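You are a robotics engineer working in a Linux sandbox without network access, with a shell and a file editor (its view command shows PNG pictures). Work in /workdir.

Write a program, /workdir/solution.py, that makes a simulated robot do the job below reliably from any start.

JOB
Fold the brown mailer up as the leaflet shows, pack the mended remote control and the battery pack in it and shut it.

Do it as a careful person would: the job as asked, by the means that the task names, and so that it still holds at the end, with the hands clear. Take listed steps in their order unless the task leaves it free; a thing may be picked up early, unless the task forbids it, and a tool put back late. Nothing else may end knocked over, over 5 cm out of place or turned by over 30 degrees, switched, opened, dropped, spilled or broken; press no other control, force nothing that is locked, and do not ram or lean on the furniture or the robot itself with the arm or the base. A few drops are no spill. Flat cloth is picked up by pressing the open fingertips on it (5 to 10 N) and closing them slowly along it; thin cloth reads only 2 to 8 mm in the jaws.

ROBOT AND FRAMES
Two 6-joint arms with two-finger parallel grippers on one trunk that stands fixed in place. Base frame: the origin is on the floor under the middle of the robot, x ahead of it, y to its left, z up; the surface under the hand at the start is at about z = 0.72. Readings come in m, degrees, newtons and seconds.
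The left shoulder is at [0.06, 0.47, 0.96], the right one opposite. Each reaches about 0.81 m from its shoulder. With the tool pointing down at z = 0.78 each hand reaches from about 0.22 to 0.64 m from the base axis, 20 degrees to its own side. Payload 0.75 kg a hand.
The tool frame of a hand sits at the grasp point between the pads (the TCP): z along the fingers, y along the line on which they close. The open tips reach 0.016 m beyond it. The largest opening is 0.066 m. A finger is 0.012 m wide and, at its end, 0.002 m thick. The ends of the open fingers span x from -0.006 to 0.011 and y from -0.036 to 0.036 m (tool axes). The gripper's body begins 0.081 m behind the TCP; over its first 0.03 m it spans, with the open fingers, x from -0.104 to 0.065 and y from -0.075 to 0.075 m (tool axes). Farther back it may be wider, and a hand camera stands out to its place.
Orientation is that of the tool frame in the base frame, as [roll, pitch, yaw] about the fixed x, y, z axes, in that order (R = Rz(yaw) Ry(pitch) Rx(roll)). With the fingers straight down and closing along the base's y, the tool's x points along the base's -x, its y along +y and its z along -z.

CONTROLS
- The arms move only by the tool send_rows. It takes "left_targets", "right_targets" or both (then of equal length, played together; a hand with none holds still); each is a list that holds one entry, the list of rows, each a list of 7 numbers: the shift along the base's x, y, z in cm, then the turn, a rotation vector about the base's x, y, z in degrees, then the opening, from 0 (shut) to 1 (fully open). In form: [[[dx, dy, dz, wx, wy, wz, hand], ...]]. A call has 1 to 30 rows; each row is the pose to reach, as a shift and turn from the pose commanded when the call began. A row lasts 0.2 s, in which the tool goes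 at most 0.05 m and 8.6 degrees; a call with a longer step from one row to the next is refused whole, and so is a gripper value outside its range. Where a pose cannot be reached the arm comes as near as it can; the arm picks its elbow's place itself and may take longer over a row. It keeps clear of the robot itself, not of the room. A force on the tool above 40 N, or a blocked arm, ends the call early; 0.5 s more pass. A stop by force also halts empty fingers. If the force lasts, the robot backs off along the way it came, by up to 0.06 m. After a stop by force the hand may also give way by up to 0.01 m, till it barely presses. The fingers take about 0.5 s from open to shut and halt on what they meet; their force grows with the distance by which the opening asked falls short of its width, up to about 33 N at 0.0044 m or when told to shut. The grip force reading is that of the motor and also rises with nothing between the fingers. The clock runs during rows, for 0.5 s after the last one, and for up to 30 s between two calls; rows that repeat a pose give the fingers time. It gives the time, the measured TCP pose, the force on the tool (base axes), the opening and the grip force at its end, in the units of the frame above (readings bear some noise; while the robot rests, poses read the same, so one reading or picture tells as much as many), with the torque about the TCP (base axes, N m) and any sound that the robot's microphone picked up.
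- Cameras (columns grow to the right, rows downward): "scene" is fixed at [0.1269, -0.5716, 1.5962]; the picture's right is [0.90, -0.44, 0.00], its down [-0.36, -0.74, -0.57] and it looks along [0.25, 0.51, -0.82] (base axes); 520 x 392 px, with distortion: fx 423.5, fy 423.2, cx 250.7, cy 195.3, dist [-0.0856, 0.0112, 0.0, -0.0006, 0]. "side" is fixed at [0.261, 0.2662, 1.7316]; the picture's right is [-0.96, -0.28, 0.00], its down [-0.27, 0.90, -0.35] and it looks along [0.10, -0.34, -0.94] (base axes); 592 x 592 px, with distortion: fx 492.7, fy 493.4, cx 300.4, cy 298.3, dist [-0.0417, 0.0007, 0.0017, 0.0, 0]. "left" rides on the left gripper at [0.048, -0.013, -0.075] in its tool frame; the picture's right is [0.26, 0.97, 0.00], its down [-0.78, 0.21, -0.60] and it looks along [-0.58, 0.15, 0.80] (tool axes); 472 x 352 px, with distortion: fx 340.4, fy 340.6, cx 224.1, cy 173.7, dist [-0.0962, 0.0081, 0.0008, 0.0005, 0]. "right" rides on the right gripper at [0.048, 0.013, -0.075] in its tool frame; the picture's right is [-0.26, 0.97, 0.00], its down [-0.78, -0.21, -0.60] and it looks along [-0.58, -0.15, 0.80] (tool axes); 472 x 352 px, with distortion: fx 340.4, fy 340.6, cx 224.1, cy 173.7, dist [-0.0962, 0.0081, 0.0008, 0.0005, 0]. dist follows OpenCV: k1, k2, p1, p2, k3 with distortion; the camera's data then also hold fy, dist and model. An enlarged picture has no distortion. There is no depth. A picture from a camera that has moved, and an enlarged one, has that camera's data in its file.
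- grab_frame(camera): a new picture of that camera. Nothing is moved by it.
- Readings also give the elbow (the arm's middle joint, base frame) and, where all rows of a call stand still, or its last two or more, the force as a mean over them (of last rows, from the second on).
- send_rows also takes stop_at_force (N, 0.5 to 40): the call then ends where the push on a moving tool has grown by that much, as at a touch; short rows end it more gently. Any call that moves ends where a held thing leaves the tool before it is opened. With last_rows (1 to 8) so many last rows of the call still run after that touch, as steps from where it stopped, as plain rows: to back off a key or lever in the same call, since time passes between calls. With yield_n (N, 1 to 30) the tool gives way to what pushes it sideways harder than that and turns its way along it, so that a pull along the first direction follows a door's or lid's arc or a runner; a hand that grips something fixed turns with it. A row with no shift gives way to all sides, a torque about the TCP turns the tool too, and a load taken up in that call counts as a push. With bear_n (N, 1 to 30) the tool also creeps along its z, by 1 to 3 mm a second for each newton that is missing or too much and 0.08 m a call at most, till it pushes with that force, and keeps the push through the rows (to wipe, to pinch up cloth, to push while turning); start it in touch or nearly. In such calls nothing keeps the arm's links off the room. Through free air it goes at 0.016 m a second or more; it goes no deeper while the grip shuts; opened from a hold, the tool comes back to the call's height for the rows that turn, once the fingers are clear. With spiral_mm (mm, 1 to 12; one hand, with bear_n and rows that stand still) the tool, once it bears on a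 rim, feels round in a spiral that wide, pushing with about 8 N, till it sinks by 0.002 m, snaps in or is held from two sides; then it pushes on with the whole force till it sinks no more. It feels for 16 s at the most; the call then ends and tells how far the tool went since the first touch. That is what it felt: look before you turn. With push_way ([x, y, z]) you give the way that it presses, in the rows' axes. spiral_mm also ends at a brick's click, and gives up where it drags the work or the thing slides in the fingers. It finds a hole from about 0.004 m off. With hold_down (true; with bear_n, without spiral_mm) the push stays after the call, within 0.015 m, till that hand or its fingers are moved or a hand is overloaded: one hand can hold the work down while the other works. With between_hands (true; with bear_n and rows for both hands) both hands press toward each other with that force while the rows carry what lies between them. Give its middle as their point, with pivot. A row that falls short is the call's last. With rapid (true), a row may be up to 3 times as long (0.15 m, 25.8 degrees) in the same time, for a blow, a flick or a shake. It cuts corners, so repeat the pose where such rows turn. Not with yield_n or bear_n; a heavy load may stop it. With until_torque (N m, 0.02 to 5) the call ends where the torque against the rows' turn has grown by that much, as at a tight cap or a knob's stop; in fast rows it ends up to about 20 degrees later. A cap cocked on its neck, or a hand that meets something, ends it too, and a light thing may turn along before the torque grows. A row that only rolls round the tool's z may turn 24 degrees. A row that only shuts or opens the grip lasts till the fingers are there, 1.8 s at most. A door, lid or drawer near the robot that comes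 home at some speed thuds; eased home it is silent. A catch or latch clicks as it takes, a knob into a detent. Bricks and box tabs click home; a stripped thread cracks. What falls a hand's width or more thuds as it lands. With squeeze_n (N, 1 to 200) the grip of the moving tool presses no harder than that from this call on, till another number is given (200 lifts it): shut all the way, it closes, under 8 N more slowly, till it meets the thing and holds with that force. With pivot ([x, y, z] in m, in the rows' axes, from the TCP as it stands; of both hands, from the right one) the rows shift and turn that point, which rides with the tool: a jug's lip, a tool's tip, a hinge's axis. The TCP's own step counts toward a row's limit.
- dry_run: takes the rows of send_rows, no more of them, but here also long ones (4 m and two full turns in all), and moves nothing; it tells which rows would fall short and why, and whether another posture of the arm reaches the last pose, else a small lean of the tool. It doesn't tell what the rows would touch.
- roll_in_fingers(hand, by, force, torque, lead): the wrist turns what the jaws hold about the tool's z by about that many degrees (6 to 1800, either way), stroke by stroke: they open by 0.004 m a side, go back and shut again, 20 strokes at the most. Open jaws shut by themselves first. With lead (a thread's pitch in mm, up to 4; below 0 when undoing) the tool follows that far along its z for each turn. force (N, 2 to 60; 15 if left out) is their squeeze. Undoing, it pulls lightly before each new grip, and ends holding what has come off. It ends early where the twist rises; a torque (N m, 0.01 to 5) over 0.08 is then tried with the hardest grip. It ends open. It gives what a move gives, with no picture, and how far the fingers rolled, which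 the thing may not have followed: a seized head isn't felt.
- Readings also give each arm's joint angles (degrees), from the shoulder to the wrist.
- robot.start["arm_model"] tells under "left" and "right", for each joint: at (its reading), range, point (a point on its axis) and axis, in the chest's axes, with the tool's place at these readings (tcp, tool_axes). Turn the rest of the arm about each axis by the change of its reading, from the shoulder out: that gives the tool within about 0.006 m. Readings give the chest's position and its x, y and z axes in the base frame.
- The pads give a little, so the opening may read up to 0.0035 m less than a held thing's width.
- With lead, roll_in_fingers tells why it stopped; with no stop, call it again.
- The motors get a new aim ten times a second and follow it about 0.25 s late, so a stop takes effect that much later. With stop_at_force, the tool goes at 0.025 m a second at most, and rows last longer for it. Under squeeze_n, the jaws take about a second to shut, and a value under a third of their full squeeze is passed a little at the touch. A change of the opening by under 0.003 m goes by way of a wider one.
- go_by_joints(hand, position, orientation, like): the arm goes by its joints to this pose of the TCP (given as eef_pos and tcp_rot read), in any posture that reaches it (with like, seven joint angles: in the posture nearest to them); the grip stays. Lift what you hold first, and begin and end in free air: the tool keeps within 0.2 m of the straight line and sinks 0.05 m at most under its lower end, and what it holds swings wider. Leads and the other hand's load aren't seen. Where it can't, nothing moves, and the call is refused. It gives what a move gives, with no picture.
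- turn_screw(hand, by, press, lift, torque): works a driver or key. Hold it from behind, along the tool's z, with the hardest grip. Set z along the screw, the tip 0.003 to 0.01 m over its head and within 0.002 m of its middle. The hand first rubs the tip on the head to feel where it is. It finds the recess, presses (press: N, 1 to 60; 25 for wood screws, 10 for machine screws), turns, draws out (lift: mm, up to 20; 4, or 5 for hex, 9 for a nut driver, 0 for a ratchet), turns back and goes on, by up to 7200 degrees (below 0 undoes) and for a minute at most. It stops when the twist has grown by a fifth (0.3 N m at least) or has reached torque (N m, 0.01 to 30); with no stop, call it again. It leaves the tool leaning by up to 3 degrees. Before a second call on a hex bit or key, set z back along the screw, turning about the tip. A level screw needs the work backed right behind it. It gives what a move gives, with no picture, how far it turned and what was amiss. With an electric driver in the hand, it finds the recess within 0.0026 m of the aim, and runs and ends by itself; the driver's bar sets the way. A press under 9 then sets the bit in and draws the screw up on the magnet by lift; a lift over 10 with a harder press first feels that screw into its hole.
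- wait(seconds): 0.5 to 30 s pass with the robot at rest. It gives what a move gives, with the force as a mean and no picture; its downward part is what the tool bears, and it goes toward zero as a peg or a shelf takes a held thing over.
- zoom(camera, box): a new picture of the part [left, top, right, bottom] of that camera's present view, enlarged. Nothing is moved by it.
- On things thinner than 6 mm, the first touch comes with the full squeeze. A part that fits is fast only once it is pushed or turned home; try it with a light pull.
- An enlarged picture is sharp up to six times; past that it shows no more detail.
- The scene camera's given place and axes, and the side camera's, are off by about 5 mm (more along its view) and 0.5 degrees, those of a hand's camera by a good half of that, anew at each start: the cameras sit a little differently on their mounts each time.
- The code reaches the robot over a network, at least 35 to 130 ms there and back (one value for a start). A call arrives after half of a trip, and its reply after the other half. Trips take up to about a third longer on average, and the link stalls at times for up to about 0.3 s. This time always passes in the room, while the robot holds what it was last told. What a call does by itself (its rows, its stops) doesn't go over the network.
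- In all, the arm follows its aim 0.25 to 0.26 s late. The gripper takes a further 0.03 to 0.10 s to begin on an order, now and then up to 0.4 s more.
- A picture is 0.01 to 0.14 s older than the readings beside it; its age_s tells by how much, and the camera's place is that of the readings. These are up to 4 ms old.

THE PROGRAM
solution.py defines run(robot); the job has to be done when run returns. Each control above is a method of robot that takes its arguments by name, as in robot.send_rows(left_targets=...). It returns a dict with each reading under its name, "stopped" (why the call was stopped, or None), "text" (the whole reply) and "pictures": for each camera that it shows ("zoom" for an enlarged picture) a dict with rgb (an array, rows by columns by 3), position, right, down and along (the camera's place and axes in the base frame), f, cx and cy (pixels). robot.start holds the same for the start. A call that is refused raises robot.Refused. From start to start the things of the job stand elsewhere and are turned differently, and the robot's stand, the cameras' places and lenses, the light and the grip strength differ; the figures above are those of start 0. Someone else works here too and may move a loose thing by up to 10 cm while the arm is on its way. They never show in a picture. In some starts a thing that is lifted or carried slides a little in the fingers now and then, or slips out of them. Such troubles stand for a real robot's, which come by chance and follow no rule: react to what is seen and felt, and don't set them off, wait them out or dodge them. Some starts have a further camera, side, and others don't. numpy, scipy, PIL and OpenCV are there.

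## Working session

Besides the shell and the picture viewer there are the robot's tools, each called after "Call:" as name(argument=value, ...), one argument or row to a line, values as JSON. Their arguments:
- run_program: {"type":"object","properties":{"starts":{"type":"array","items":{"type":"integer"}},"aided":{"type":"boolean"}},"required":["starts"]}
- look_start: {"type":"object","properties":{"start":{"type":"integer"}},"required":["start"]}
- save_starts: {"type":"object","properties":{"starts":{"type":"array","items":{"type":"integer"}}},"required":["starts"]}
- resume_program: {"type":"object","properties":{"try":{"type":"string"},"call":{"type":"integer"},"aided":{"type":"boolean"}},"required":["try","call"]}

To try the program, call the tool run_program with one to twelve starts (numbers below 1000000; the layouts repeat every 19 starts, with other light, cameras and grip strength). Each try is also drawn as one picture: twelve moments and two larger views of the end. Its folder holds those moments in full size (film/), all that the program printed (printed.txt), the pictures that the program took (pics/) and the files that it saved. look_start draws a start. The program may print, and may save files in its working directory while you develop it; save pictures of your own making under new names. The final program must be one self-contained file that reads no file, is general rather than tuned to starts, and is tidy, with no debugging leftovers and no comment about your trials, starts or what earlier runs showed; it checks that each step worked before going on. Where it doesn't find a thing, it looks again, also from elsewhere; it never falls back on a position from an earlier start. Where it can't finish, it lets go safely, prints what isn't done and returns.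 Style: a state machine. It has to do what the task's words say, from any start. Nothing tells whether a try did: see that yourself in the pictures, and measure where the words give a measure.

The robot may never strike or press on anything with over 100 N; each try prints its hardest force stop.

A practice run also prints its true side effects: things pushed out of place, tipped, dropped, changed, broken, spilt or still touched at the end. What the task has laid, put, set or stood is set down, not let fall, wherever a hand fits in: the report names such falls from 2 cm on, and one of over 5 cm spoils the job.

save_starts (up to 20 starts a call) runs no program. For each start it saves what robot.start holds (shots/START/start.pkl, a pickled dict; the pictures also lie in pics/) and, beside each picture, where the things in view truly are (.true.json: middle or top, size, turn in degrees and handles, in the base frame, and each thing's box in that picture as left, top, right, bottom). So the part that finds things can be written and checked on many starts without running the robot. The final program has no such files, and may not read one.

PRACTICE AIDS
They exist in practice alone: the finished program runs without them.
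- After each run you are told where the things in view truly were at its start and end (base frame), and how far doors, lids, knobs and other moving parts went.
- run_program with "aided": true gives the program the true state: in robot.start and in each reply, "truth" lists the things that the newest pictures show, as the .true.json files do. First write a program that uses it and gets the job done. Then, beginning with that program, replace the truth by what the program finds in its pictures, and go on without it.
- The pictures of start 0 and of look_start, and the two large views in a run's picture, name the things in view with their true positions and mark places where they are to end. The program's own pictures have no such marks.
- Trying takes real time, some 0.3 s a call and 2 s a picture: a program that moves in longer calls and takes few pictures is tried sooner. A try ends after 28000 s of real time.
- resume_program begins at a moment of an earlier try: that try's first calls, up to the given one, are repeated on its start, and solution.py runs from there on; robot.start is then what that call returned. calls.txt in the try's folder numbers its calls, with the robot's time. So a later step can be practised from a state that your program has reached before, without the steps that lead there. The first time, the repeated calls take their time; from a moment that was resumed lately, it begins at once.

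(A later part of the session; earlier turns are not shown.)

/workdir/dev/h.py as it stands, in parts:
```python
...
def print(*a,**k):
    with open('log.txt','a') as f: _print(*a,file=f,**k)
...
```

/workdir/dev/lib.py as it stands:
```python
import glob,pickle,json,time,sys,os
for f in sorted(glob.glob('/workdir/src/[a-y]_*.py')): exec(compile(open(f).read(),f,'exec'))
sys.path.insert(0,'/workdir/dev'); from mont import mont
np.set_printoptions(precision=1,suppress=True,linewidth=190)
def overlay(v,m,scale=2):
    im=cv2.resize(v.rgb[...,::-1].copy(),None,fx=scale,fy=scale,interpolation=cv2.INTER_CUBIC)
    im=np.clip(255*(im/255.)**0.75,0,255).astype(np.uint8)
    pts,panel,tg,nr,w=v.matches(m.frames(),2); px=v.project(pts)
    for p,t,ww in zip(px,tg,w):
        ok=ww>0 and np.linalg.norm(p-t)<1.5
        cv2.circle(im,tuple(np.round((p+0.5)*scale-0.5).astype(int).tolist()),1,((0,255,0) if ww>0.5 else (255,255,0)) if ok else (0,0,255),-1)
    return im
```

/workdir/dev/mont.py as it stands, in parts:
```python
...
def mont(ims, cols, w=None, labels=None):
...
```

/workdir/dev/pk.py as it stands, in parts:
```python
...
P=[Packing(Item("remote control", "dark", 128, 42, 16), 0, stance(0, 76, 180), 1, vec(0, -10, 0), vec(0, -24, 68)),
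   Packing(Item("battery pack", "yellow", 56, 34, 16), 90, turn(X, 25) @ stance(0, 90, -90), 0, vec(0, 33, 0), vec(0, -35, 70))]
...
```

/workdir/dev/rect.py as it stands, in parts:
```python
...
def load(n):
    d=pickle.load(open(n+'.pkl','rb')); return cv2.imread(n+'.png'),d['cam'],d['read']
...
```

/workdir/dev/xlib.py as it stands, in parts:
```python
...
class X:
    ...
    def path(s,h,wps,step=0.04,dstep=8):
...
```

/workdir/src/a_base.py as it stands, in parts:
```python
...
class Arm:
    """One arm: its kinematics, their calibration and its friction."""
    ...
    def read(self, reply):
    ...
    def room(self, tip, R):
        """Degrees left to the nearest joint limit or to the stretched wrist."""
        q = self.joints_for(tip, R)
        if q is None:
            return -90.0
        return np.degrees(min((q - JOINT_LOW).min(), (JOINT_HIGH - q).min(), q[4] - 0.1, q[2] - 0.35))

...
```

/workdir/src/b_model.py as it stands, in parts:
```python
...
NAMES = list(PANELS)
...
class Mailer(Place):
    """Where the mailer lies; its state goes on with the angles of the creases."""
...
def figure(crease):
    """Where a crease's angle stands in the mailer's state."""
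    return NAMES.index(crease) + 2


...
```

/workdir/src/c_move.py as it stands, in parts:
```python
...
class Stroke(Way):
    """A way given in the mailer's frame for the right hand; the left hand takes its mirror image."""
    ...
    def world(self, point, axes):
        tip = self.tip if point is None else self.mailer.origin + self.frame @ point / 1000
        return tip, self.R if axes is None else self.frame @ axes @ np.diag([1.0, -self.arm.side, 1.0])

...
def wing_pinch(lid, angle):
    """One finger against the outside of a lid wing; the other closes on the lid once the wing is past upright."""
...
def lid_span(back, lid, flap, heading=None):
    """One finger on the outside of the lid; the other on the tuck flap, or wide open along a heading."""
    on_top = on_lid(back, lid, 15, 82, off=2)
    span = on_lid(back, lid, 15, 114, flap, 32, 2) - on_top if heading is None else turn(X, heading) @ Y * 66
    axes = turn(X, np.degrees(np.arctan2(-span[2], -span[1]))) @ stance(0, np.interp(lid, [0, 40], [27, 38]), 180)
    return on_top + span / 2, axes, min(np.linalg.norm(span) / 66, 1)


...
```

```bash
cd /workdir; ls runs/088_start27/film; awk '$2>570 && $2<602' runs/088_start27/calls.txt | tr '\n' ';'; echo; awk '$2>85 && $2<122' runs/088_start22/calls.txt | tr '\n' ';'; grep -h "back=.* lid=.*be=" runs/08[0158]*/log.txt | sed 's/| err.*//' | cut -c1-80 | head -50; cat dev/mont.py
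```

```text
00_0s.png
01_37s.png
02_62s.png
03_98s.png
04_153s.png
05_238s.png
06_310s.png
07_431s.png
08_599s.png
09_834s.png
10_958s.png
11_1057s.png
266 572.7 s send_rows;267 572.7 s grab_frame;268 575.0 s send_rows;269 575.9 s send_rows;270 576.6 s send_rows;271 576.7 s grab_frame;272 578.9 s send_rows;273 580.3 s send_rows;274 586.3 s send_rows;275 587.1 s send_rows;276 587.8 s send_rows;277 588.6 s send_rows;278 591.6 s send_rows;279 596.2 s send_rows;280 599.2 s send_rows;281 599.4 s grab_frame;282 599.5 s grab_frame;
63 86.7 s send_rows;64 86.8 s grab_frame;65 86.9 s grab_frame;66 92.8 s send_rows;67 93.7 s send_rows;68 94.5 s send_rows;69 95.3 s send_rows;70 96.5 s send_rows;71 98.1 s send_rows;72 100.5 s send_rows;73 102.5 s send_rows;74 108.1 s send_rows;75 109.3 s send_rows;76 112.0 s send_rows;77 114.6 s send_rows;78 120.2 s send_rows;79 121.1 s go_by_joints;80 121.2 s grab_frame;81 121.3 s grab_frame;     fold_back:1302 l miss [ 3.6  0.5 -1.3] F [-4.5  4.5  9.1] op 0.1 box [-2.4 
look11 266s [363.7   4.  -95.1] back=85 lid=1 Lbe=-7 
     fold_back:1302 l miss [ 6.3 -2.4 -8.8] F [-4.3  4.7  5.5] op 0.2 box [-14.6
look15 394s [362.7   6.1 -91.7] back=83 lid=2 Lbe=-1 
     fold_back:1302 l miss [ 4.8 -0.8 -4.6] F [-4.9  5.1  7. ] op 0.1 box [-8.2 
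look17 458s [357.5   1.1 -97. ] back=84 lid=2 Rbe=-1 Lbe=-1 
     fold_back:1302 l miss [ 6.9  5.6 -3.2] F [-4.6  5.2  8.3] op 0.0 box [-1.8 
look14 363s [368.1   1.5 -94.1] back=84 lid=6 Lbe=-1 
     fold_back:1302 l miss [ 5.8  3.7 -2. ] F [-4.7  5.1 10.4] op 0.0 box [-1.  
look16 426s [370.7   1.5 -96. ] back=85 lid=6 Rbe=-5 Lbe=-5 
     fold_back:1302 l miss [ 4.7 -0.1 -7.5] F [-5.8  5.5  6.1] op 0.0 box [-10.1
look15 325s [364.6  -0.8 -92.8] back=84 lid=1 Lbe=-1 
     fold_back:1302 l miss [ 4.3 -1.9 -5.3] F [-4.4  4.3  6.3] op 0.0 box [-9.4 
look17 385s [361.6   0.5 -93.8] back=84 lid=1 Rbe=-3 Lbe=-3 
     fold_back:1302 l miss [ 6.9 -2.3 -8.1] F [-6.   6.1  5.4] op 0.2 box [-12.8
look11 267s [355.3   3.2 -92.8] back=83 lid=1 Lbe=-1 
     fold_back:1302 l miss [ 5.8 -1.3 -7. ] F [-2.4  3.4  6.5] op 0.0 box [-10. 
look13 331s [354.2   0.7 -96.4] back=84 lid=1 Rbe=-1 Lbe=-1 
     fold_back:1302 l miss [ 6.1  1.6 -7.1] F [-3.7  3.8  6.3] op 0.0 box [-8.4 
look15 335s [366.1  -1.2 -92.5] back=83 lid=3 Lbe=-1 
     fold_back:1302 l miss [ 4.2  1.  -4.6] F [-4.2  6.4  5.8] op 0.2 box [-5.5 
look17 394s [358.7  -2.4 -96.8] back=84 lid=3 Rbe=-1 Lbe=-1 
look40 1009s [397.3   9.7 -92.2] back=91 lid=91 Rw=90 Lw=89 
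     fold_back:1302 l miss [ 5.5 -1.9 -5.4] F [-3.9  2.9  5.9] op 0.0 box [-10.9
look11 272s [359.8   1.1 -92.9] back=83 lid=2 Lbe=-1 
     fold_back:1302 l miss [ 2.  -0.4 -2. ] F [-5.1  5.3  7.7] op 0.0 box [-4.6 
     fold_back:1305 l miss [-0.1  1.3  0. ] F [-2.7  6.2 -0.4] op 0.0 box [-10.1
look13 334s [362.6  -0.8 -95.9] back=85 lid=2 Rbe=-6 Lbe=-6 
     fold_back:1302 l miss [  6.1  -4.5 -14.1] F [-4.1  4.2  2.6] op 0.1 box [-2
look15 351s [348.6  -3.3 -92.1] back=81 lid=2 Rbe=-1 Lbe=-1 
     fold_back:1302 l miss [ 6.1  2.9 -4.2] F [-5.4  6.9  9.9] op 0.0 box [-3.3 
     fold_back:1305 l miss [ 1.5  2.5 -2.5] F [-2.1  6.7 -1.7] op 0.0 box [-10. 
look17 420s [354.5  -1.6 -98.9] back=85 lid=2 Rbe=-6 Lbe=-6 
look01 521s [401.3 -82.4 -83.4] front=0 back=75 lid=1 Rfe=0 Rt=18 Lt=6 
     fold_back:1331 r miss [0.7 0.9 1.9] F [-0.2  1.9  3.3] op 28.1 box [-0.7  0
look20 480s [386.   -0.  -89.2] back=83 lid=11 Lbe=-1 
look21 535s [385.    0.6 -89.7] back=83 lid=13 Lbe=-1 
look52 1368s [397.5  -2.  -95.9] back=91 lid=55 Rw=88 Lw=88 
     fold_back:1331 r miss [-1.2  2.3 -0.1] F [-1.   1.3  2.1] op 28.5 box [ 0.1
look12 297s [387.7  -0.4 -88. ] back=83 lid=11 Lbe=-1 
look13 352s [387.5  -0.9 -88.4] back=83 lid=12 Lbe=-1 
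look37 1030s [333.4  42.  -95. ] back=91 lid=29 Rw=90 Lw=83 Lt=94 Li=86 
     fold_back:1331 r miss [ 3.8 -0.1 -0.5] F [-2.1  2.   2.4] op 27.8 box [-0.2
look11 283s [384.5   2.4 -88.3] back=83 lid=12 Lbe=-1 
look12 338s [384.2   2.3 -88.4] back=83 lid=12 Lbe=-1 
look35 1008s [243.6  59.4 -86.8] Lw=72 Li=85 
look36 1054s [243.6  59.4 -86.8]  
look37 1102s [243.6  59.4 -86.8]  
     fold_back:1331 r miss [-0.5  3.3 -0.3] F [-0.9  2.7  1.8] op 28.4 box [ 0.5
look11 267s [384.3   4.9 -88. ] back=83 lid=11 Lbe=-1 
import cv2, numpy as np, sys
def mont(ims, cols, w=None, labels=None):
    out=[]
    h0,w0=ims[0].shape[:2]
    if w is None: w=w0
    h=int(h0*w/w0)
    for i,im in enumerate(ims):
        s=min(w/im.shape[1],h/im.shape[0])
        r=cv2.resize(im,(int(im.shape[1]*s),int(im.shape[0]*s)),interpolation=cv2.INTER_AREA if s<1 else cv2.INTER_CUBIC)
        c=np.zeros((h,w,3),np.uint8); c[:r.shape[0],:r.shape[1]]=r
        if labels: 
            cv2.putText(c,str(labels[i]),(4,16),0,0.5,(0,0,0),3); cv2.putText(c,str(labels[i]),(4,16),0,0.5,(0,255,255),1)
        out.append(c)
    while len(out)%cols: out.append(np.zeros_like(out[0]))
    return np.vstack([np.hstack(out[i:i+cols]) for i in range(0,len(out),cols)])
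if __name__=='__main__':
    o=sys.argv[1]; cols=int(sys.argv[2]); w=int(sys.argv[3]); fs=sys.argv[4:]
    cv2.imwrite(o,mont([cv2.imread(f) for f in fs],cols,w,[ '/'.join(f.split('/')[-3:]).replace('/pics','').replace('.png','') for f in fs]))
```

```bash
cd /workdir; R=runs/088_start27; ls $R/pics | grep png | awk -F_ '$1>250 && $1<286' | tr '\n' ' '; python3 dev/mont.py view/m.png 3 420 $R/film/08_599s.png $R/pics/282_left.png $R/pics/283_right.png 2>&1 | tail -1; grep -i "someone\|moved" $R/printed.txt | head
```

```text
252_left.png 253_right.png 267_left.png 277_left.png 278_right.png 282_left.png 283_right.png 285_right.png 
```

View /workdir/view/m.png

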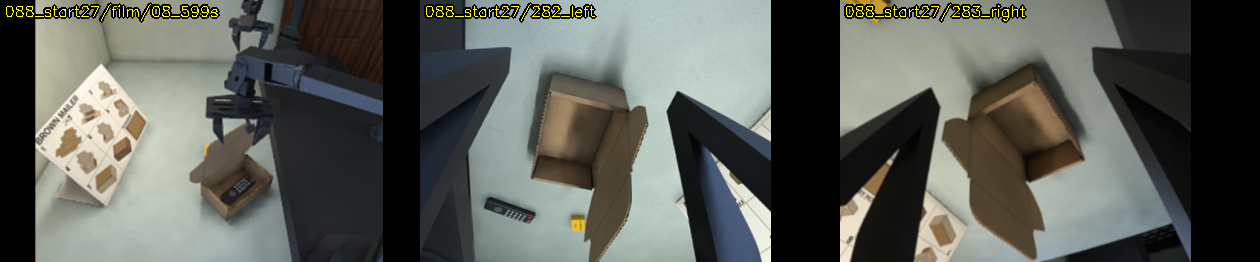

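```bash
cd /workdir; R=runs/088_start27; python3 - <<'E'
import pickle
for n in ('look25','item27','item28','item29','look30'):
    d=pickle.load(open('/workdir/runs/088_start27/%s.pkl'%n,'rb')); print(n,[(k,d['T'][k]['centre'],d['T'][k].get('yaw')) for k in d['T'] if k in('brown mailer','right outer wall','battery pack') and k in d['fresh']],len(d['fresh']))
E
ls $R/pics | grep png | awk -F_ '$1>284 && $1<325' | tr '\n' ' '; grep -h "^look" runs/08[015]*/log.txt | grep "NOT OK" | cut -c1-120 | head
```

```text
look25 [('brown mailer', [0.363, -0.004, 0.721], -90.0), ('battery pack', [0.446, -0.315, 0.728], -75.0), ('right outer wall', [0.364, -0.102, 0.752], None)] 16
item27 [('brown mailer', [0.363, -0.004, 0.721], -90.0), ('battery pack', [0.446, -0.315, 0.728], -75.0), ('right outer wall', [0.364, -0.102, 0.752], None)] 16
item28 [('brown mailer', [0.363, -0.004, 0.721], -90.0), ('battery pack', [0.446, -0.315, 0.728], -75.0), ('right outer wall', [0.364, -0.102, 0.752], None)] 16
item29 [('brown mailer', [0.363, -0.004, 0.721], -90.0), ('battery pack', [0.446, -0.315, 0.728], -75.0), ('right outer wall', [0.364, -0.102, 0.752], None)] 16
look30 [('brown mailer', [0.305, 0.167, 0.721], -138.0), ('battery pack', [0.399, -0.001, 0.728], 88.0)] 16
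285_right.png 287_right.png 293_right.png 303_left.png 304_right.png 307_right.png 309_right.png 313_right.png 324_left.png look25 722s [382.5   1.5 -92. ] Rbe=90 Lo=48 | err [-0.2 -1.3  0.2]  q0.65 NOT OK
look01 521s [401.3 -82.4 -83.4] front=0 back=75 lid=1 Rfe=0 Rt=18 Lt=6 | err [-0.   0.5 -0.1] flap=-4 Rfe=85 Rbe=96 Rt=-
```

```bash
cd /workdir; cat > /tmp/d2.py <<'E'
import pickle,glob,numpy as np,sys
exec(open('/workdir/dev/lib.py').read())
for d in sorted(glob.glob('/workdir/runs/08[058]_*'))+sorted(glob.glob('/workdir/runs/078_*')):
    seq={1:[],-1:[]}; last={}; 
    for f in sorted(glob.glob(d+'/look*.pkl')):
        L=pickle.load(open(f,'rb')); T=L['T']
        g=lambda n:T[n]['now'] if n in T else -1
        for s,nm in ((1,'right'),(-1,'left')):
            o=g(nm+' outer wall')
            if o<20: seq[s]=['b%.0f f%.0f be%.0f(%.0f) fe%.0f t%.0f'%(g('back wall'),g('front wall'),g(nm+' back ear'),L['got'][figure(('back ear',s))],g(nm+' front ear'),g(nm+' wall top'))]
            else:
                e='(%.0f %.0f %.0f)'%(o,g(nm+' wall top'),g(nm+' inner wall'))
                if g(nm+' inner wall')>20 and seq[s] and not seq[s][-1].startswith('(90') and e!=seq[s][-1] or (o>80 and seq[s] and not seq[s][-1].startswith('(90')): seq[s].append(e)
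    print(d[14:],' '.join(seq[1][:4]),'|',' '.join(seq[-1][:4]))
E
python3 /tmp/d2.py
```

```text
080_start10 b80 f86 be84(86) fe85 t13 (90 81 98) | b86 f89 be84(85) fe86 t13 (90 82 97)
080_start15 b84 f83 be85(86) fe87 t14 (90 80 99) | b84 f88 be84(86) fe87 t16 (90 80 99)
080_start3 b86 f80 be86(88) fe86 t15 (90 82 98) | b86 f89 be84(86) fe87 t16 (90 81 98)
080_start5 b80 f85 be88(89) fe86 t16 (90 81 98) | b86 f88 be84(85) fe82 t16 (90 80 99)
080_start6 b80 f85 be86(87) fe86 t14 (90 80 99) | b86 f89 be83(84) fe86 t76
080_start7 b81 f85 be84(85) fe86 t16 (90 80 99) | b85 f89 be83(84) fe84 t14 (90 80 99)
080_start8 b84 f86 be87(89) fe86 t13 (52 53 56) | b82 f86 be83(84) fe88 t11
080_start9 b83 f85 be86(88) fe86 t12 (90 81 98) | b85 f88 be83(85) fe88 t16 (90 80 99)
085_start1 b83 f85 be83(85) fe88 t22 (90 80 99) | b84 f89 be84(86) fe84 t12 (90 81 99)
085_start11 b83 f87 be85(86) fe86 t16 (90 80 99) | b84 f88 be85(87) fe84 t15 (52 54 46) (90 79 100)
085_start12 b83 f85 be86(87) fe85 t12 (90 80 99) | b84 f89 be85(84) fe85 t13 (90 80 99)
085_start13 b83 f85 be87(89) fe86 t16 (90 80 99) | b84 f89 be83(84) fe86 t12 (52 53 50) (90 80 99)
085_start14 b83 f85 be86(88) fe85 t15 (90 79 100) | b83 f86 be85(87) fe87 t16 (52 54 49) (90 82 98)
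085_start16 b33 f82 be0(0) fe-1 t15 | b33 f82 be1(1) fe-1 t12
085_start2 b83 f86 be86(87) fe85 t12 (90 80 99) | b84 f89 be84(84) fe87 t18 (90 80 99)
085_start4 b83 f86 be87(89) fe86 t15 (90 77 102) | b83 f87 be84(85) fe86 t16 (52 54 48) (90 82 98)
088_start22 b83 f86 be88(89) fe85 t16 (90 80 99) | b84 f88 be83(85) fe87 t10 (90 81 98)
088_start24 b83 f85 be80(82) fe88 t12 (52 39 67) (52 39 71) (52 39 72) | b81 f85 be84(87) fe86 t12
088_start25 b80 f84 be85(87) fe84 t14 (48 23 29) (52 31 68) (52 32 72) | b81 f84 be84(86) fe86 t11
088_start26 b83 f86 be86(87) fe86 t10 (90 80 100) | b84 f89 be84(86) fe86 t12 (90 81 99)
088_start27 b83 f86 be87(89) fe89 t10 (90 73 106) | b84 f87 be85(87) fe87 t9 (90 81 98)
088_start28 b83 f85 be87(88) fe86 t11 (90 81 98) | b84 f88 be83(85) fe86 t7 (52 48 63)
078_start0 b81 f86 be87(88) fe85 t10 (90 82 97) | b86 f88 be86(88) fe86 t16 (90 83 97)
078_start1 b83 f85 be85(86) fe87 t16 (90 76 103) | b85 f89 be85(86) fe86 t16 (90 80 99)
078_start2 b86 f82 be85(86) fe85 t10 (90 82 98) | b86 f89 be84(84) fe86 t12 (90 81 99)
078_start4 b86 f81 be87(87) fe84 t16 (90 81 99) | b86 f89 be84(86) fe85 t13 (90 81 98)
```

```bash
cd /workdir; cat > /tmp/d3.py <<'E'
import pickle,glob,numpy as np,sys,cv2
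exec(open('/workdir/dev/lib.py').read()); sys.path.insert(0,'/workdir/dev'); from mont import mont
ims=[];lb=[]
for a in sys.argv[1:]:
    r,s,n=a.split('/'); L=pickle.load(open('/workdir/runs/%03d_start%s/look%02d.pkl'%(int(r),s,int(n)),'rb'))
    print(a,{(k if isinstance(k,str) else k[0]+'RL'[k[1]<0]):int(L['got'][figure(k)]) for k in NAMES[1:]})
    for p,_ in L['views'][:2]: ims.append(cv2.imdecode(np.frombuffer(p['rgb'],np.uint8),1)[:,:,::-1].copy()); lb.append(a)
cv2.imwrite('/workdir/view/m.png',mont(ims,3 if len(ims)!=4 else 2,472,lb))
E
python3 /tmp/d3.py 88/25/18 88/25/19 88/24/16 88/24/17
```

```text
88/25/18 {'front': 89, 'back': 80, 'lid': 9, 'flap': 0, 'front earR': 84, 'back earR': 86, 'wingR': -4, 'outerR': -1, 'topR': 32, 'innerR': 2, 'front earL': 86, 'back earL': 86, 'wingL': -2, 'outerL': 0, 'topL': 8, 'innerL': 1}
88/25/19 {'front': 84, 'back': 80, 'lid': 9, 'flap': 0, 'front earR': 84, 'back earR': 86, 'wingR': -3, 'outerR': -1, 'topR': 27, 'innerR': 7, 'front earL': 86, 'back earL': 85, 'wingL': -1, 'outerL': 0, 'topL': 8, 'innerL': 1}
88/24/16 {'front': 89, 'back': 80, 'lid': 11, 'flap': -1, 'front earR': 87, 'back earR': 81, 'wingR': -3, 'outerR': 50, 'topR': 49, 'innerR': -1, 'front earL': 85, 'back earL': 86, 'wingL': -5, 'outerL': 0, 'topL': 10, 'innerL': 1}
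88/24/17 {'front': 84, 'back': 81, 'lid': 10, 'flap': -1, 'front earR': 87, 'back earR': 81, 'wingR': -3, 'outerR': 51, 'topR': 12, 'innerR': 95, 'front earL': 87, 'back earL': 87, 'wingL': -4, 'outerL': 0, 'topL': 11, 'innerL': 1}
```

View /workdir/view/m.png

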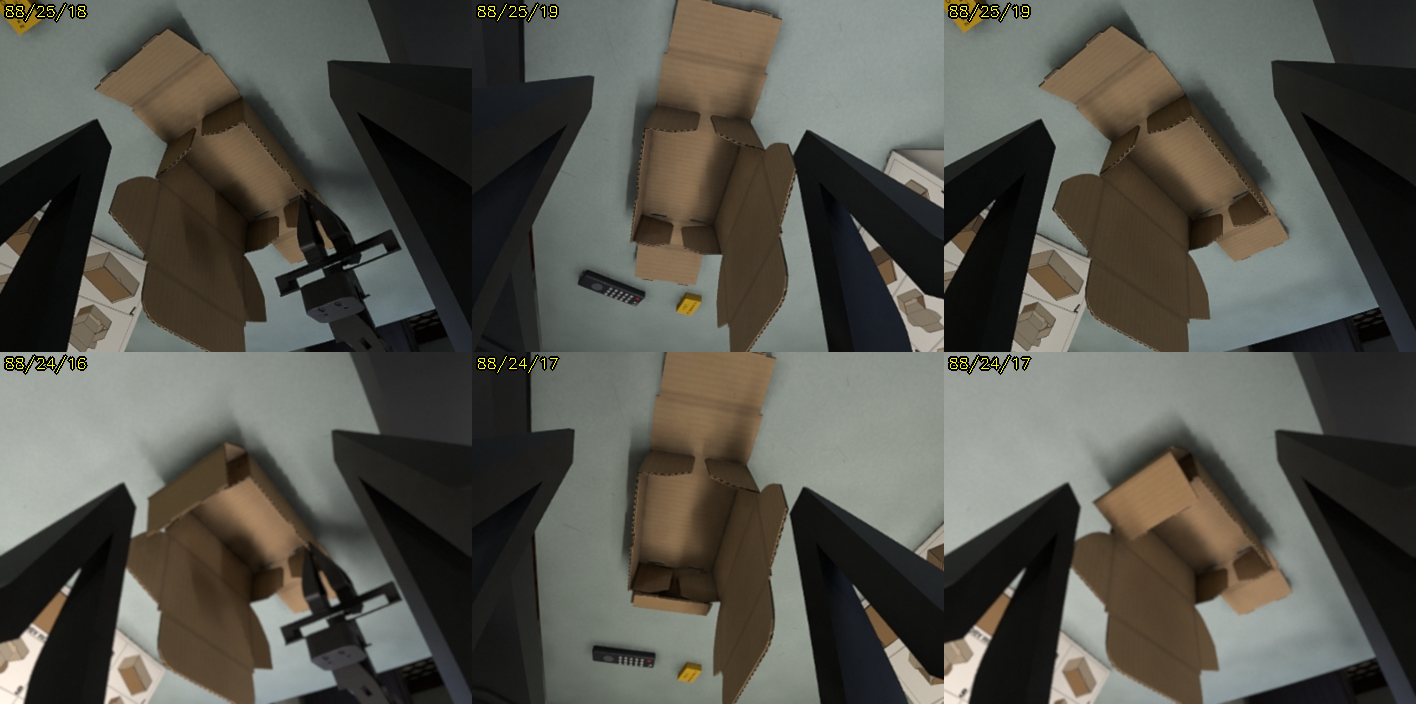

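```bash
cd /workdir; for k in 11 13 4; do sed -n '/side_walls/,/pack/p' runs/085_start$k/log.txt | sed 's/| err .*//' | cut -c1-170 | tail -n +3; done; grep -h "roll_side" runs/08[0-4]*/log.txt | cut -c1-190 | tail -12; awk '$2>560 && $2<592' runs/088_start28/calls.txt | tr '\n' ';'
```

```text
     roll_side:1410 r miss [ 0.6 -0.7 -1.3] F [ 3.5 -2.   2.2] op 60.8 box [-0.6 -1.1 -0.1] Rfe=90 Rbe=92 Ro=90 Rt=75 Ri=30
     roll_side:1410 r miss [-1.   1.9  6.9] F [ 1.1 -0.7  5.3] op 10.0 box [-0.  -0.2  0.2] Rfe=90 Rbe=90 Ro=90 Rt=69 Ri=109
     roll_side:1411 r miss [-0.6  2.   7.3] F [0.  0.  7.5] op 8.5 box [ 0.1 -0.2  0.2] Rfe=90 Rbe=90 Ro=90 Rt=75 Ri=105
   TEXT heard: click, click
     roll_side:1412 r miss [-0.3  2.2  6.6] F [-0.8  0.1 13.1] op 9.1 box [ 0.2 -0.2  0.1] Rfe=90 Rbe=90 Ro=90 Rt=81 Ri=100
     roll_side:1413 r miss [-1.3  0.5 -1.3] F [-3.7  4.5 -0.7] op 33.2 box [ 0.2 -0.3  0.1] Rfe=90 Rbe=90 Ro=90 Rt=80 Ri=99
look19 628s [386.1   2.  -86.2] Rfe=90 Ro=90 Rt=80 
look20 659s [390.6  -0.2 -87.2] Rbe=90 Ri=99 Lo=50 
FORCED BAD ROLL
look21 696s [390.5  -0.3 -86.9] Lo=52 Lt=54 Li=46 
     roll_side:1410 l miss [-1.1 -0.4 -1.4] F [ 4.9 -2.2  2.9] op 53.8 box [ 4.9 -0.1  0.3] Rfe=90 Rbe=90 Lfe=90 Lo=90 Li=48
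     roll_side:1410 l miss [-1.8  0.4  4.1] F [-0.1  0.8  4. ] op 10.2 box [ 5.7 -1.  -0.1] Rfe=90 Rbe=90 Lfe=90 Lo=90 Lt=70 Li=109
     roll_side:1411 l miss [-1.4  0.5  4.7] F [0.5 0.3 2.9] op 7.9 box [ 5.7 -1.1 -0.2] Rfe=90 Rbe=90 Lfe=90 Lo=90 Lt=70 Li=110
     roll_side:1412 l miss [-1.3  0.6  4.8] F [-4.8  1.8  9.8] op 9.1 box [ 5.7 -1.1 -0.2] Rfe=90 Rbe=90 Lfe=90 Lo=90 Lt=78 Li=103
     roll_side:1413 l miss [ 0.8  1.1 -2. ] F [-3.2  2.7 -1.7] op 33.0 box [ 5.7 -1.1 -0.2] Rfe=90 Rbe=90 Lfe=90 Lo=90 Lt=79 Li=100
look22 750s [393.2  -0.3 -86.9] Lfe=90 Lbe=90 Lo=90 Lt=79 Li=100 
look23 765s [389.4   1.7 -89.8] Lo=90 Lt=79 Li=100 
look24 780s [384.9   4.1 -93.5] Lo=90 Lt=79 Li=100 
-- m26 pack (call 265)
     roll_side:1410 r miss [-0.4 -1.9 -2.5] F [ 3.9 -2.   3.5] op 60.8 box [ 0.2 -1.8 -0.2] Rfe=90 Ro=90 Rt=79 Ri=26
   STOP stopped in row 21 (right hand): the held thing left the tool; the commanded
     roll_side:1410 r miss [0.7 0.9 2.8] F [0.9 1.4 0.6] op 10.2 box [ 0.7 -0.6 -0.3] Rfe=90 Ro=90 Rt=77 Ri=102
     roll_side:1411 r miss [1.  0.9 3.3] F [ 1.9 -0.3  3.2] op 8.5 box [ 0.8 -0.4 -0.4] Rfe=90 Ro=90 Rt=78 Ri=102
   TEXT heard: click, click
     roll_side:1412 r miss [1.  0.7 1.9] F [-1.9  0.9 10.6] op 9.0 box [ 0.8 -0.4 -0.4] Rfe=90 Ro=90 Rt=80 Ri=100
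     roll_side:1413 r miss [-1.6 -0.9 -2.3] F [-2.8  3.2 -2.3] op 33.0 box [ 0.3 -1.1 -0.7] Rfe=90 Ro=90 Rt=80 Ri=99
look18 605s [372.4  13.1 -85.6] Rfe=90 Ro=90 Rt=80 
look19 636s [375.    5.8 -86.6] Ri=99 Lo=49 
FORCED BAD ROLL
look20 671s [374.5   5.7 -85.9] Lo=52 Lt=53 Li=50 
     roll_side:1410 l miss [-3.2 -1.7 -1.7] F [ 3.7 -0.7  2.7] op 54.1 box [ 1.4 -1.8  0.2] Rfe=90 Lfe=90 Lbe=90 Lo=90 Lt=56 Li=52
   STOP stopped in row 21 (left hand): the held thing left the tool; the commanded 
     roll_side:1410 l miss [-3.8 -0.7  2.6] F [-3.2  0.6 -0.7] op 8.8 box [ 2.  -3.3  0.1] Rfe=90 Lfe=90 Lbe=90 Lo=90 Lt=78 Li=102
     roll_side:1411 l miss [-3.7 -0.3  3.1] F [-0.6  0.3 -0.1] op 8.4 box [ 1.7 -3.4  0.4] Rfe=90 Lfe=90 Lbe=90 Lo=90 Lt=79 Li=101
   TEXT heard: click, click
     roll_side:1412 l miss [-3.6 -0.3  3.9] F [-4.   0.2 10. ] op 9.2 box [ 1.5 -3.5  0.2] Rfe=90 Lfe=90 Lbe=90 Lo=90 Lt=80 Li=100
     roll_side:1413 l miss [-0.6  1.1 -0.7] F [-3.7  2.2 -1.9] op 33.1 box [ 1.4 -3.5  0.2] Rfe=90 Lfe=90 Lbe=90 Lo=90 Lt=80 Li=99
look21 729s [374.9   2.4 -86. ] Lfe=90 Lbe=90 Lo=90 Lt=80 Li=99 
-- m23 pack (call 247)
     roll_side:1410 r miss [-0.3 -0.1 -1.9] F [ 3.7 -1.6  3.5] op 60.9 box [-0.7  0.  -0.4] Rbe=94 Ro=90 Rt=83 Ri=22
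   STOP stopped in row 21 (right hand): the held thing left the tool; the commanded
     roll_side:1410 r miss [-1.9  0.5  4. ] F [-1.3  1.5  0.1] op 10.0 box [ 0.4  0.8 -0.2] Ro=90 Rt=69 Ri=110
     roll_side:1411 r miss [-1.3  0.3  4.3] F [ 2.3 -0.8  0.4] op 8.6 box [ 0.2  0.8 -0.4] Ro=90 Rt=74 Ri=107
     roll_side:1412 r miss [-1.5  0.   3.7] F [-3.4  1.5  9.3] op 9.3 box [ 0.3  0.8 -0.4] Ro=90 Rt=77 Ri=103
     roll_side:1413 r miss [ 1.6 -1.1 -2.6] F [-5.1  3.8 -1.7] op 32.9 box [ 0.2  0.6 -0.6] Ro=90 Rt=77 Ri=102
look21 663s [384.6  11.7 -88.1] Rfe=90 Ro=90 Rt=77 Ri=102 
look22 679s [380.7   8.2 -85.1] Ro=90 Rt=77 Ri=102 
look23 694s [379.    6.4 -83.7] Ro=90 Rt=77 Ri=102 
look24 726s [382.8   2.2 -84.5] Lo=50 
FORCED BAD ROLL
look25 763s [381.3   3.1 -84.1] Lo=52 Lt=54 Li=48 
     roll_side:1410 l miss [-8.   2.3 22. ] F [ 18.  -10.7  29.7] op 55.1 box [ 4.7 -4.9 -0.6] Lfe=112 Lbe=97 Lo=91 Lt=54 Li=48
   STOP stopped in row 5 (left hand): the force on the tool passed its limit at 41 
side walls: stopped in row 5 (left hand): the force on the tool passed its limit at 41 N (the readings are from after the stop); the commanded pose is now the measured on
look26 818s [388.1  -4.3 -85.1]  
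     roll_side:1410 l miss [-1.  -0.1  0.3] F [ 5.2 -1.7  2.4] op 54.7 box [1.6 0.3 0.7] Lo=90 Lt=57 Li=49
   STOP stopped in row 21 (left hand): the held thing left the tool; the commanded 
   TEXT heard: click, click
     roll_side:1410 l miss [-1.9  1.3  4. ] F [-1.1  0.9 -0.3] op 8.9 box [ 3.7 -1.1  0.7] Lo=90 Lt=81 Li=99
     roll_side:1411 l miss [-1.9  1.4  4.5] F [-1.8  1.3  2.7] op 8.9 box [ 3.7 -1.2  0.7] Lo=90 Lt=81 Li=99
     roll_side:1412 l miss [-1.6  1.5  5.5] F [-1.7  1.2 12.8] op 8.9 box [ 3.7 -1.2  0.7] Lo=90 Lt=81 Li=99
     roll_side:1413 l miss [-0.1  1.1 -0. ] F [-3.5  2.4 -1.8] op 33.0 box [ 3.6 -1.1  0.7] Lo=90 Lt=82 Li=98
look27 883s [392.2  -5.1 -84.7] Lfe=90 Lbe=90 Lo=90 Lt=82 Li=98 
-- m28 pack (call 314)
    self.roll_side(arm)
  File "solution.py", line 1400, in roll_side
     roll_side:1410 r miss [-3.3 -3.2  0.2] F [ 3.8 -2.5  1.7] op 54.5 box [-1.4  4.5 -0.1] Ro=88 Rt=55 Ri=56
     roll_side:1410 r miss [-5.2 -3.3  0.2] F [-3.   2.2 -0.9] op 10.1 box [-1.   5.  -0.1] Ro=90 Ri=109
     roll_side:1411 r miss [-4.6 -3.1  0.7] F [-2.6  0.8 -0.7] op 8.3 box [-0.6  5.1 -0. ] Ro=90 Ri=107
     roll_side:1412 r miss [-4.4 -3.2  1.4] F [-3.6  2.3  7.5] op 8.7 box [-0.8  5.  -0.2] Ro=90 Rt=76 Ri=105
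     roll_side:1413 r miss [-3.5 -0.3 -1.2] F [-4.1  2.7 -1.2] op 32.8 box [-1.   4.9 -0.1] Ro=90 Rt=77 Ri=102
     roll_side:1410 l miss [ 1.7 -0.2 -1. ] F [ 4.1 -2.   3.1] op 60.8 box [ 0.   2.4 -0.1] Lo=90 Lt=88 Li=13
     roll_side:1410 l miss [-0.2  3.2  5.2] F [-0.4  1.  -1.2] op 9.5 box [ 2.4  0.2 -0.2] Lo=90 Lt=77 Li=103
     roll_side:1411 l miss [0.1 3.1 5.6] F [ 1.5 -0.1  2.5] op 8.0 box [ 2.3  0.3 -0.3] Lo=90 Lt=77 Li=103
     roll_side:1412 l miss [0.1 3.1 5.4] F [-2.   1.3 11.7] op 9.0 box [ 2.3  0.3 -0.3] Lo=90 Lt=80 Li=100
     roll_side:1413 l miss [ 3.2  0.9 -0.4] F [-3.4  2.3 -1.5] op 33.1 box [ 1.7  0.8 -0.1] Lo=90 Lt=81 Li=98
256 565.9 s send_rows;257 566.7 s send_rows;258 567.5 s send_rows;259 569.0 s send_rows;260 571.5 s send_rows;261 572.2 s send_rows;262 573.1 s send_rows;263 574.0 s send_rows;264 579.3 s send_rows;265 580.8 s send_rows;266 582.1 s go_by_joints;267 584.7 s send_rows;268 587.5 s send_rows;269 589.8 s send_rows;270 590.6 s go_by_joints;271 590.7 s grab_frame;272 590.8 s grab_frame;
```

```bash
cd /workdir; cat dev/dry3.py; cat > /tmp/d4.py <<'E'
import sys; sys.argv=['x']; exec(open('/workdir/dev/bs.py').read())
arm=Arm('right',st)
def rooms(P,X0=366,d=14,a=6): return int(min(arm.room(*Stroke(arm,Mailer(X0+dx,dy,-90+da)).world(*P[:2])) for dx,dy in ((0,0),(d,0),(-d,0),(0,d),(0,-d)) for da in (-a,0,a)))
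for lid in (0,10,20,30,40): print('wingpinch',lid,[rooms(wing_pinch(lid,a)) for a in (52,90,120,158)])
for h in (185,190,196,205,212):
    print(h,[[int(arm.room(*Stroke(arm,Mailer(366+dx,0,-90+da)).world(*lid_span(88,l,0,h)[:2]))) for l in (70,90)] for dx in (-14,14) for da in (0,6)])
E
python3 /tmp/d4.py
```

```text
# dry3.py state  dist deg : dry run from a state with the box off by up to the tolerance
import sys; A=sys.argv; __name__='x'; exec(open('/workdir/dev/dry2.py').read())
SPRUNG=A[1]=='sprung'; st=A[1].replace('sprung','side walls'); d,a=float(A[2]),float(A[3]); only=eval(A[4]) if A[4:] else None
def mkset(off):
    def setup(job):
        m=job.mailer; m.state[:3]=(WORK_PLACE if st in('ears','front wall','back wall','walls upright') else TRAY_PLACE)+off; job.__dict__.update({} if only and 'slide' in only else dict(bring_to=lambda *a:None)); order=['front wall','back wall','ears','walls upright','side walls','pack','lid flaps','shut','retry']; n=order.index(st)-3
        m['front']=86; m['back']=83; m['lid']=0
        for s in (1,-1):
            m['top',s]=12
            if n>-1: m['front ear',s]=m['back ear',s]=88
            if n>1: m['outer',s],m['top',s],m['inner',s]=90,81,98; m['front']=89
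            if n>3: m['wing',s]=93; m['flap']=55
        if n==-3: m['front'],m['back']=0,36
        if n==-2: m['back']=36
        if n==0: m['front']=m['back']=79
        if SPRUNG:
            for s in (1,-1): m['outer',s]=m['top',s]=m['inner',s]=52
        if n>4: m['lid']=54; m['back']=91
        job.tabs.update(left=2*(n!=1),right=2*(n!=1)); job.stand_back(*job.arms)
    return setup
for off in [(d,0,a),(d,0,-a),(-d,0,a),(-d,0,-a),(0,d,a),(0,d,-a),(0,-d,a),(0,-d,-a)]:
    print(off,end=' '); dry(0,(0,0,0),2,only,mkset(np.array(off)),st.replace('retry','shut'))
wingpinch 0 [23, 22, 23, 24]
wingpinch 10 [9, 8, 8, 10]
wingpinch 20 [-4, -4, -4, -3]
wingpinch 30 [-4, -4, -4, -4]
wingpinch 40 [8, 10, 10, 8]
185 [[24, 25], [28, 29], [25, 26], [29, 30]]
190 [[22, 25], [26, 28], [23, 24], [27, 28]]
196 [[22, 25], [25, 27], [22, 24], [26, 27]]
205 [[21, 17], [26, 30], [23, 24], [26, 29]]
212 [[10, 7], [24, 20], [17, 13], [28, 27]]
```

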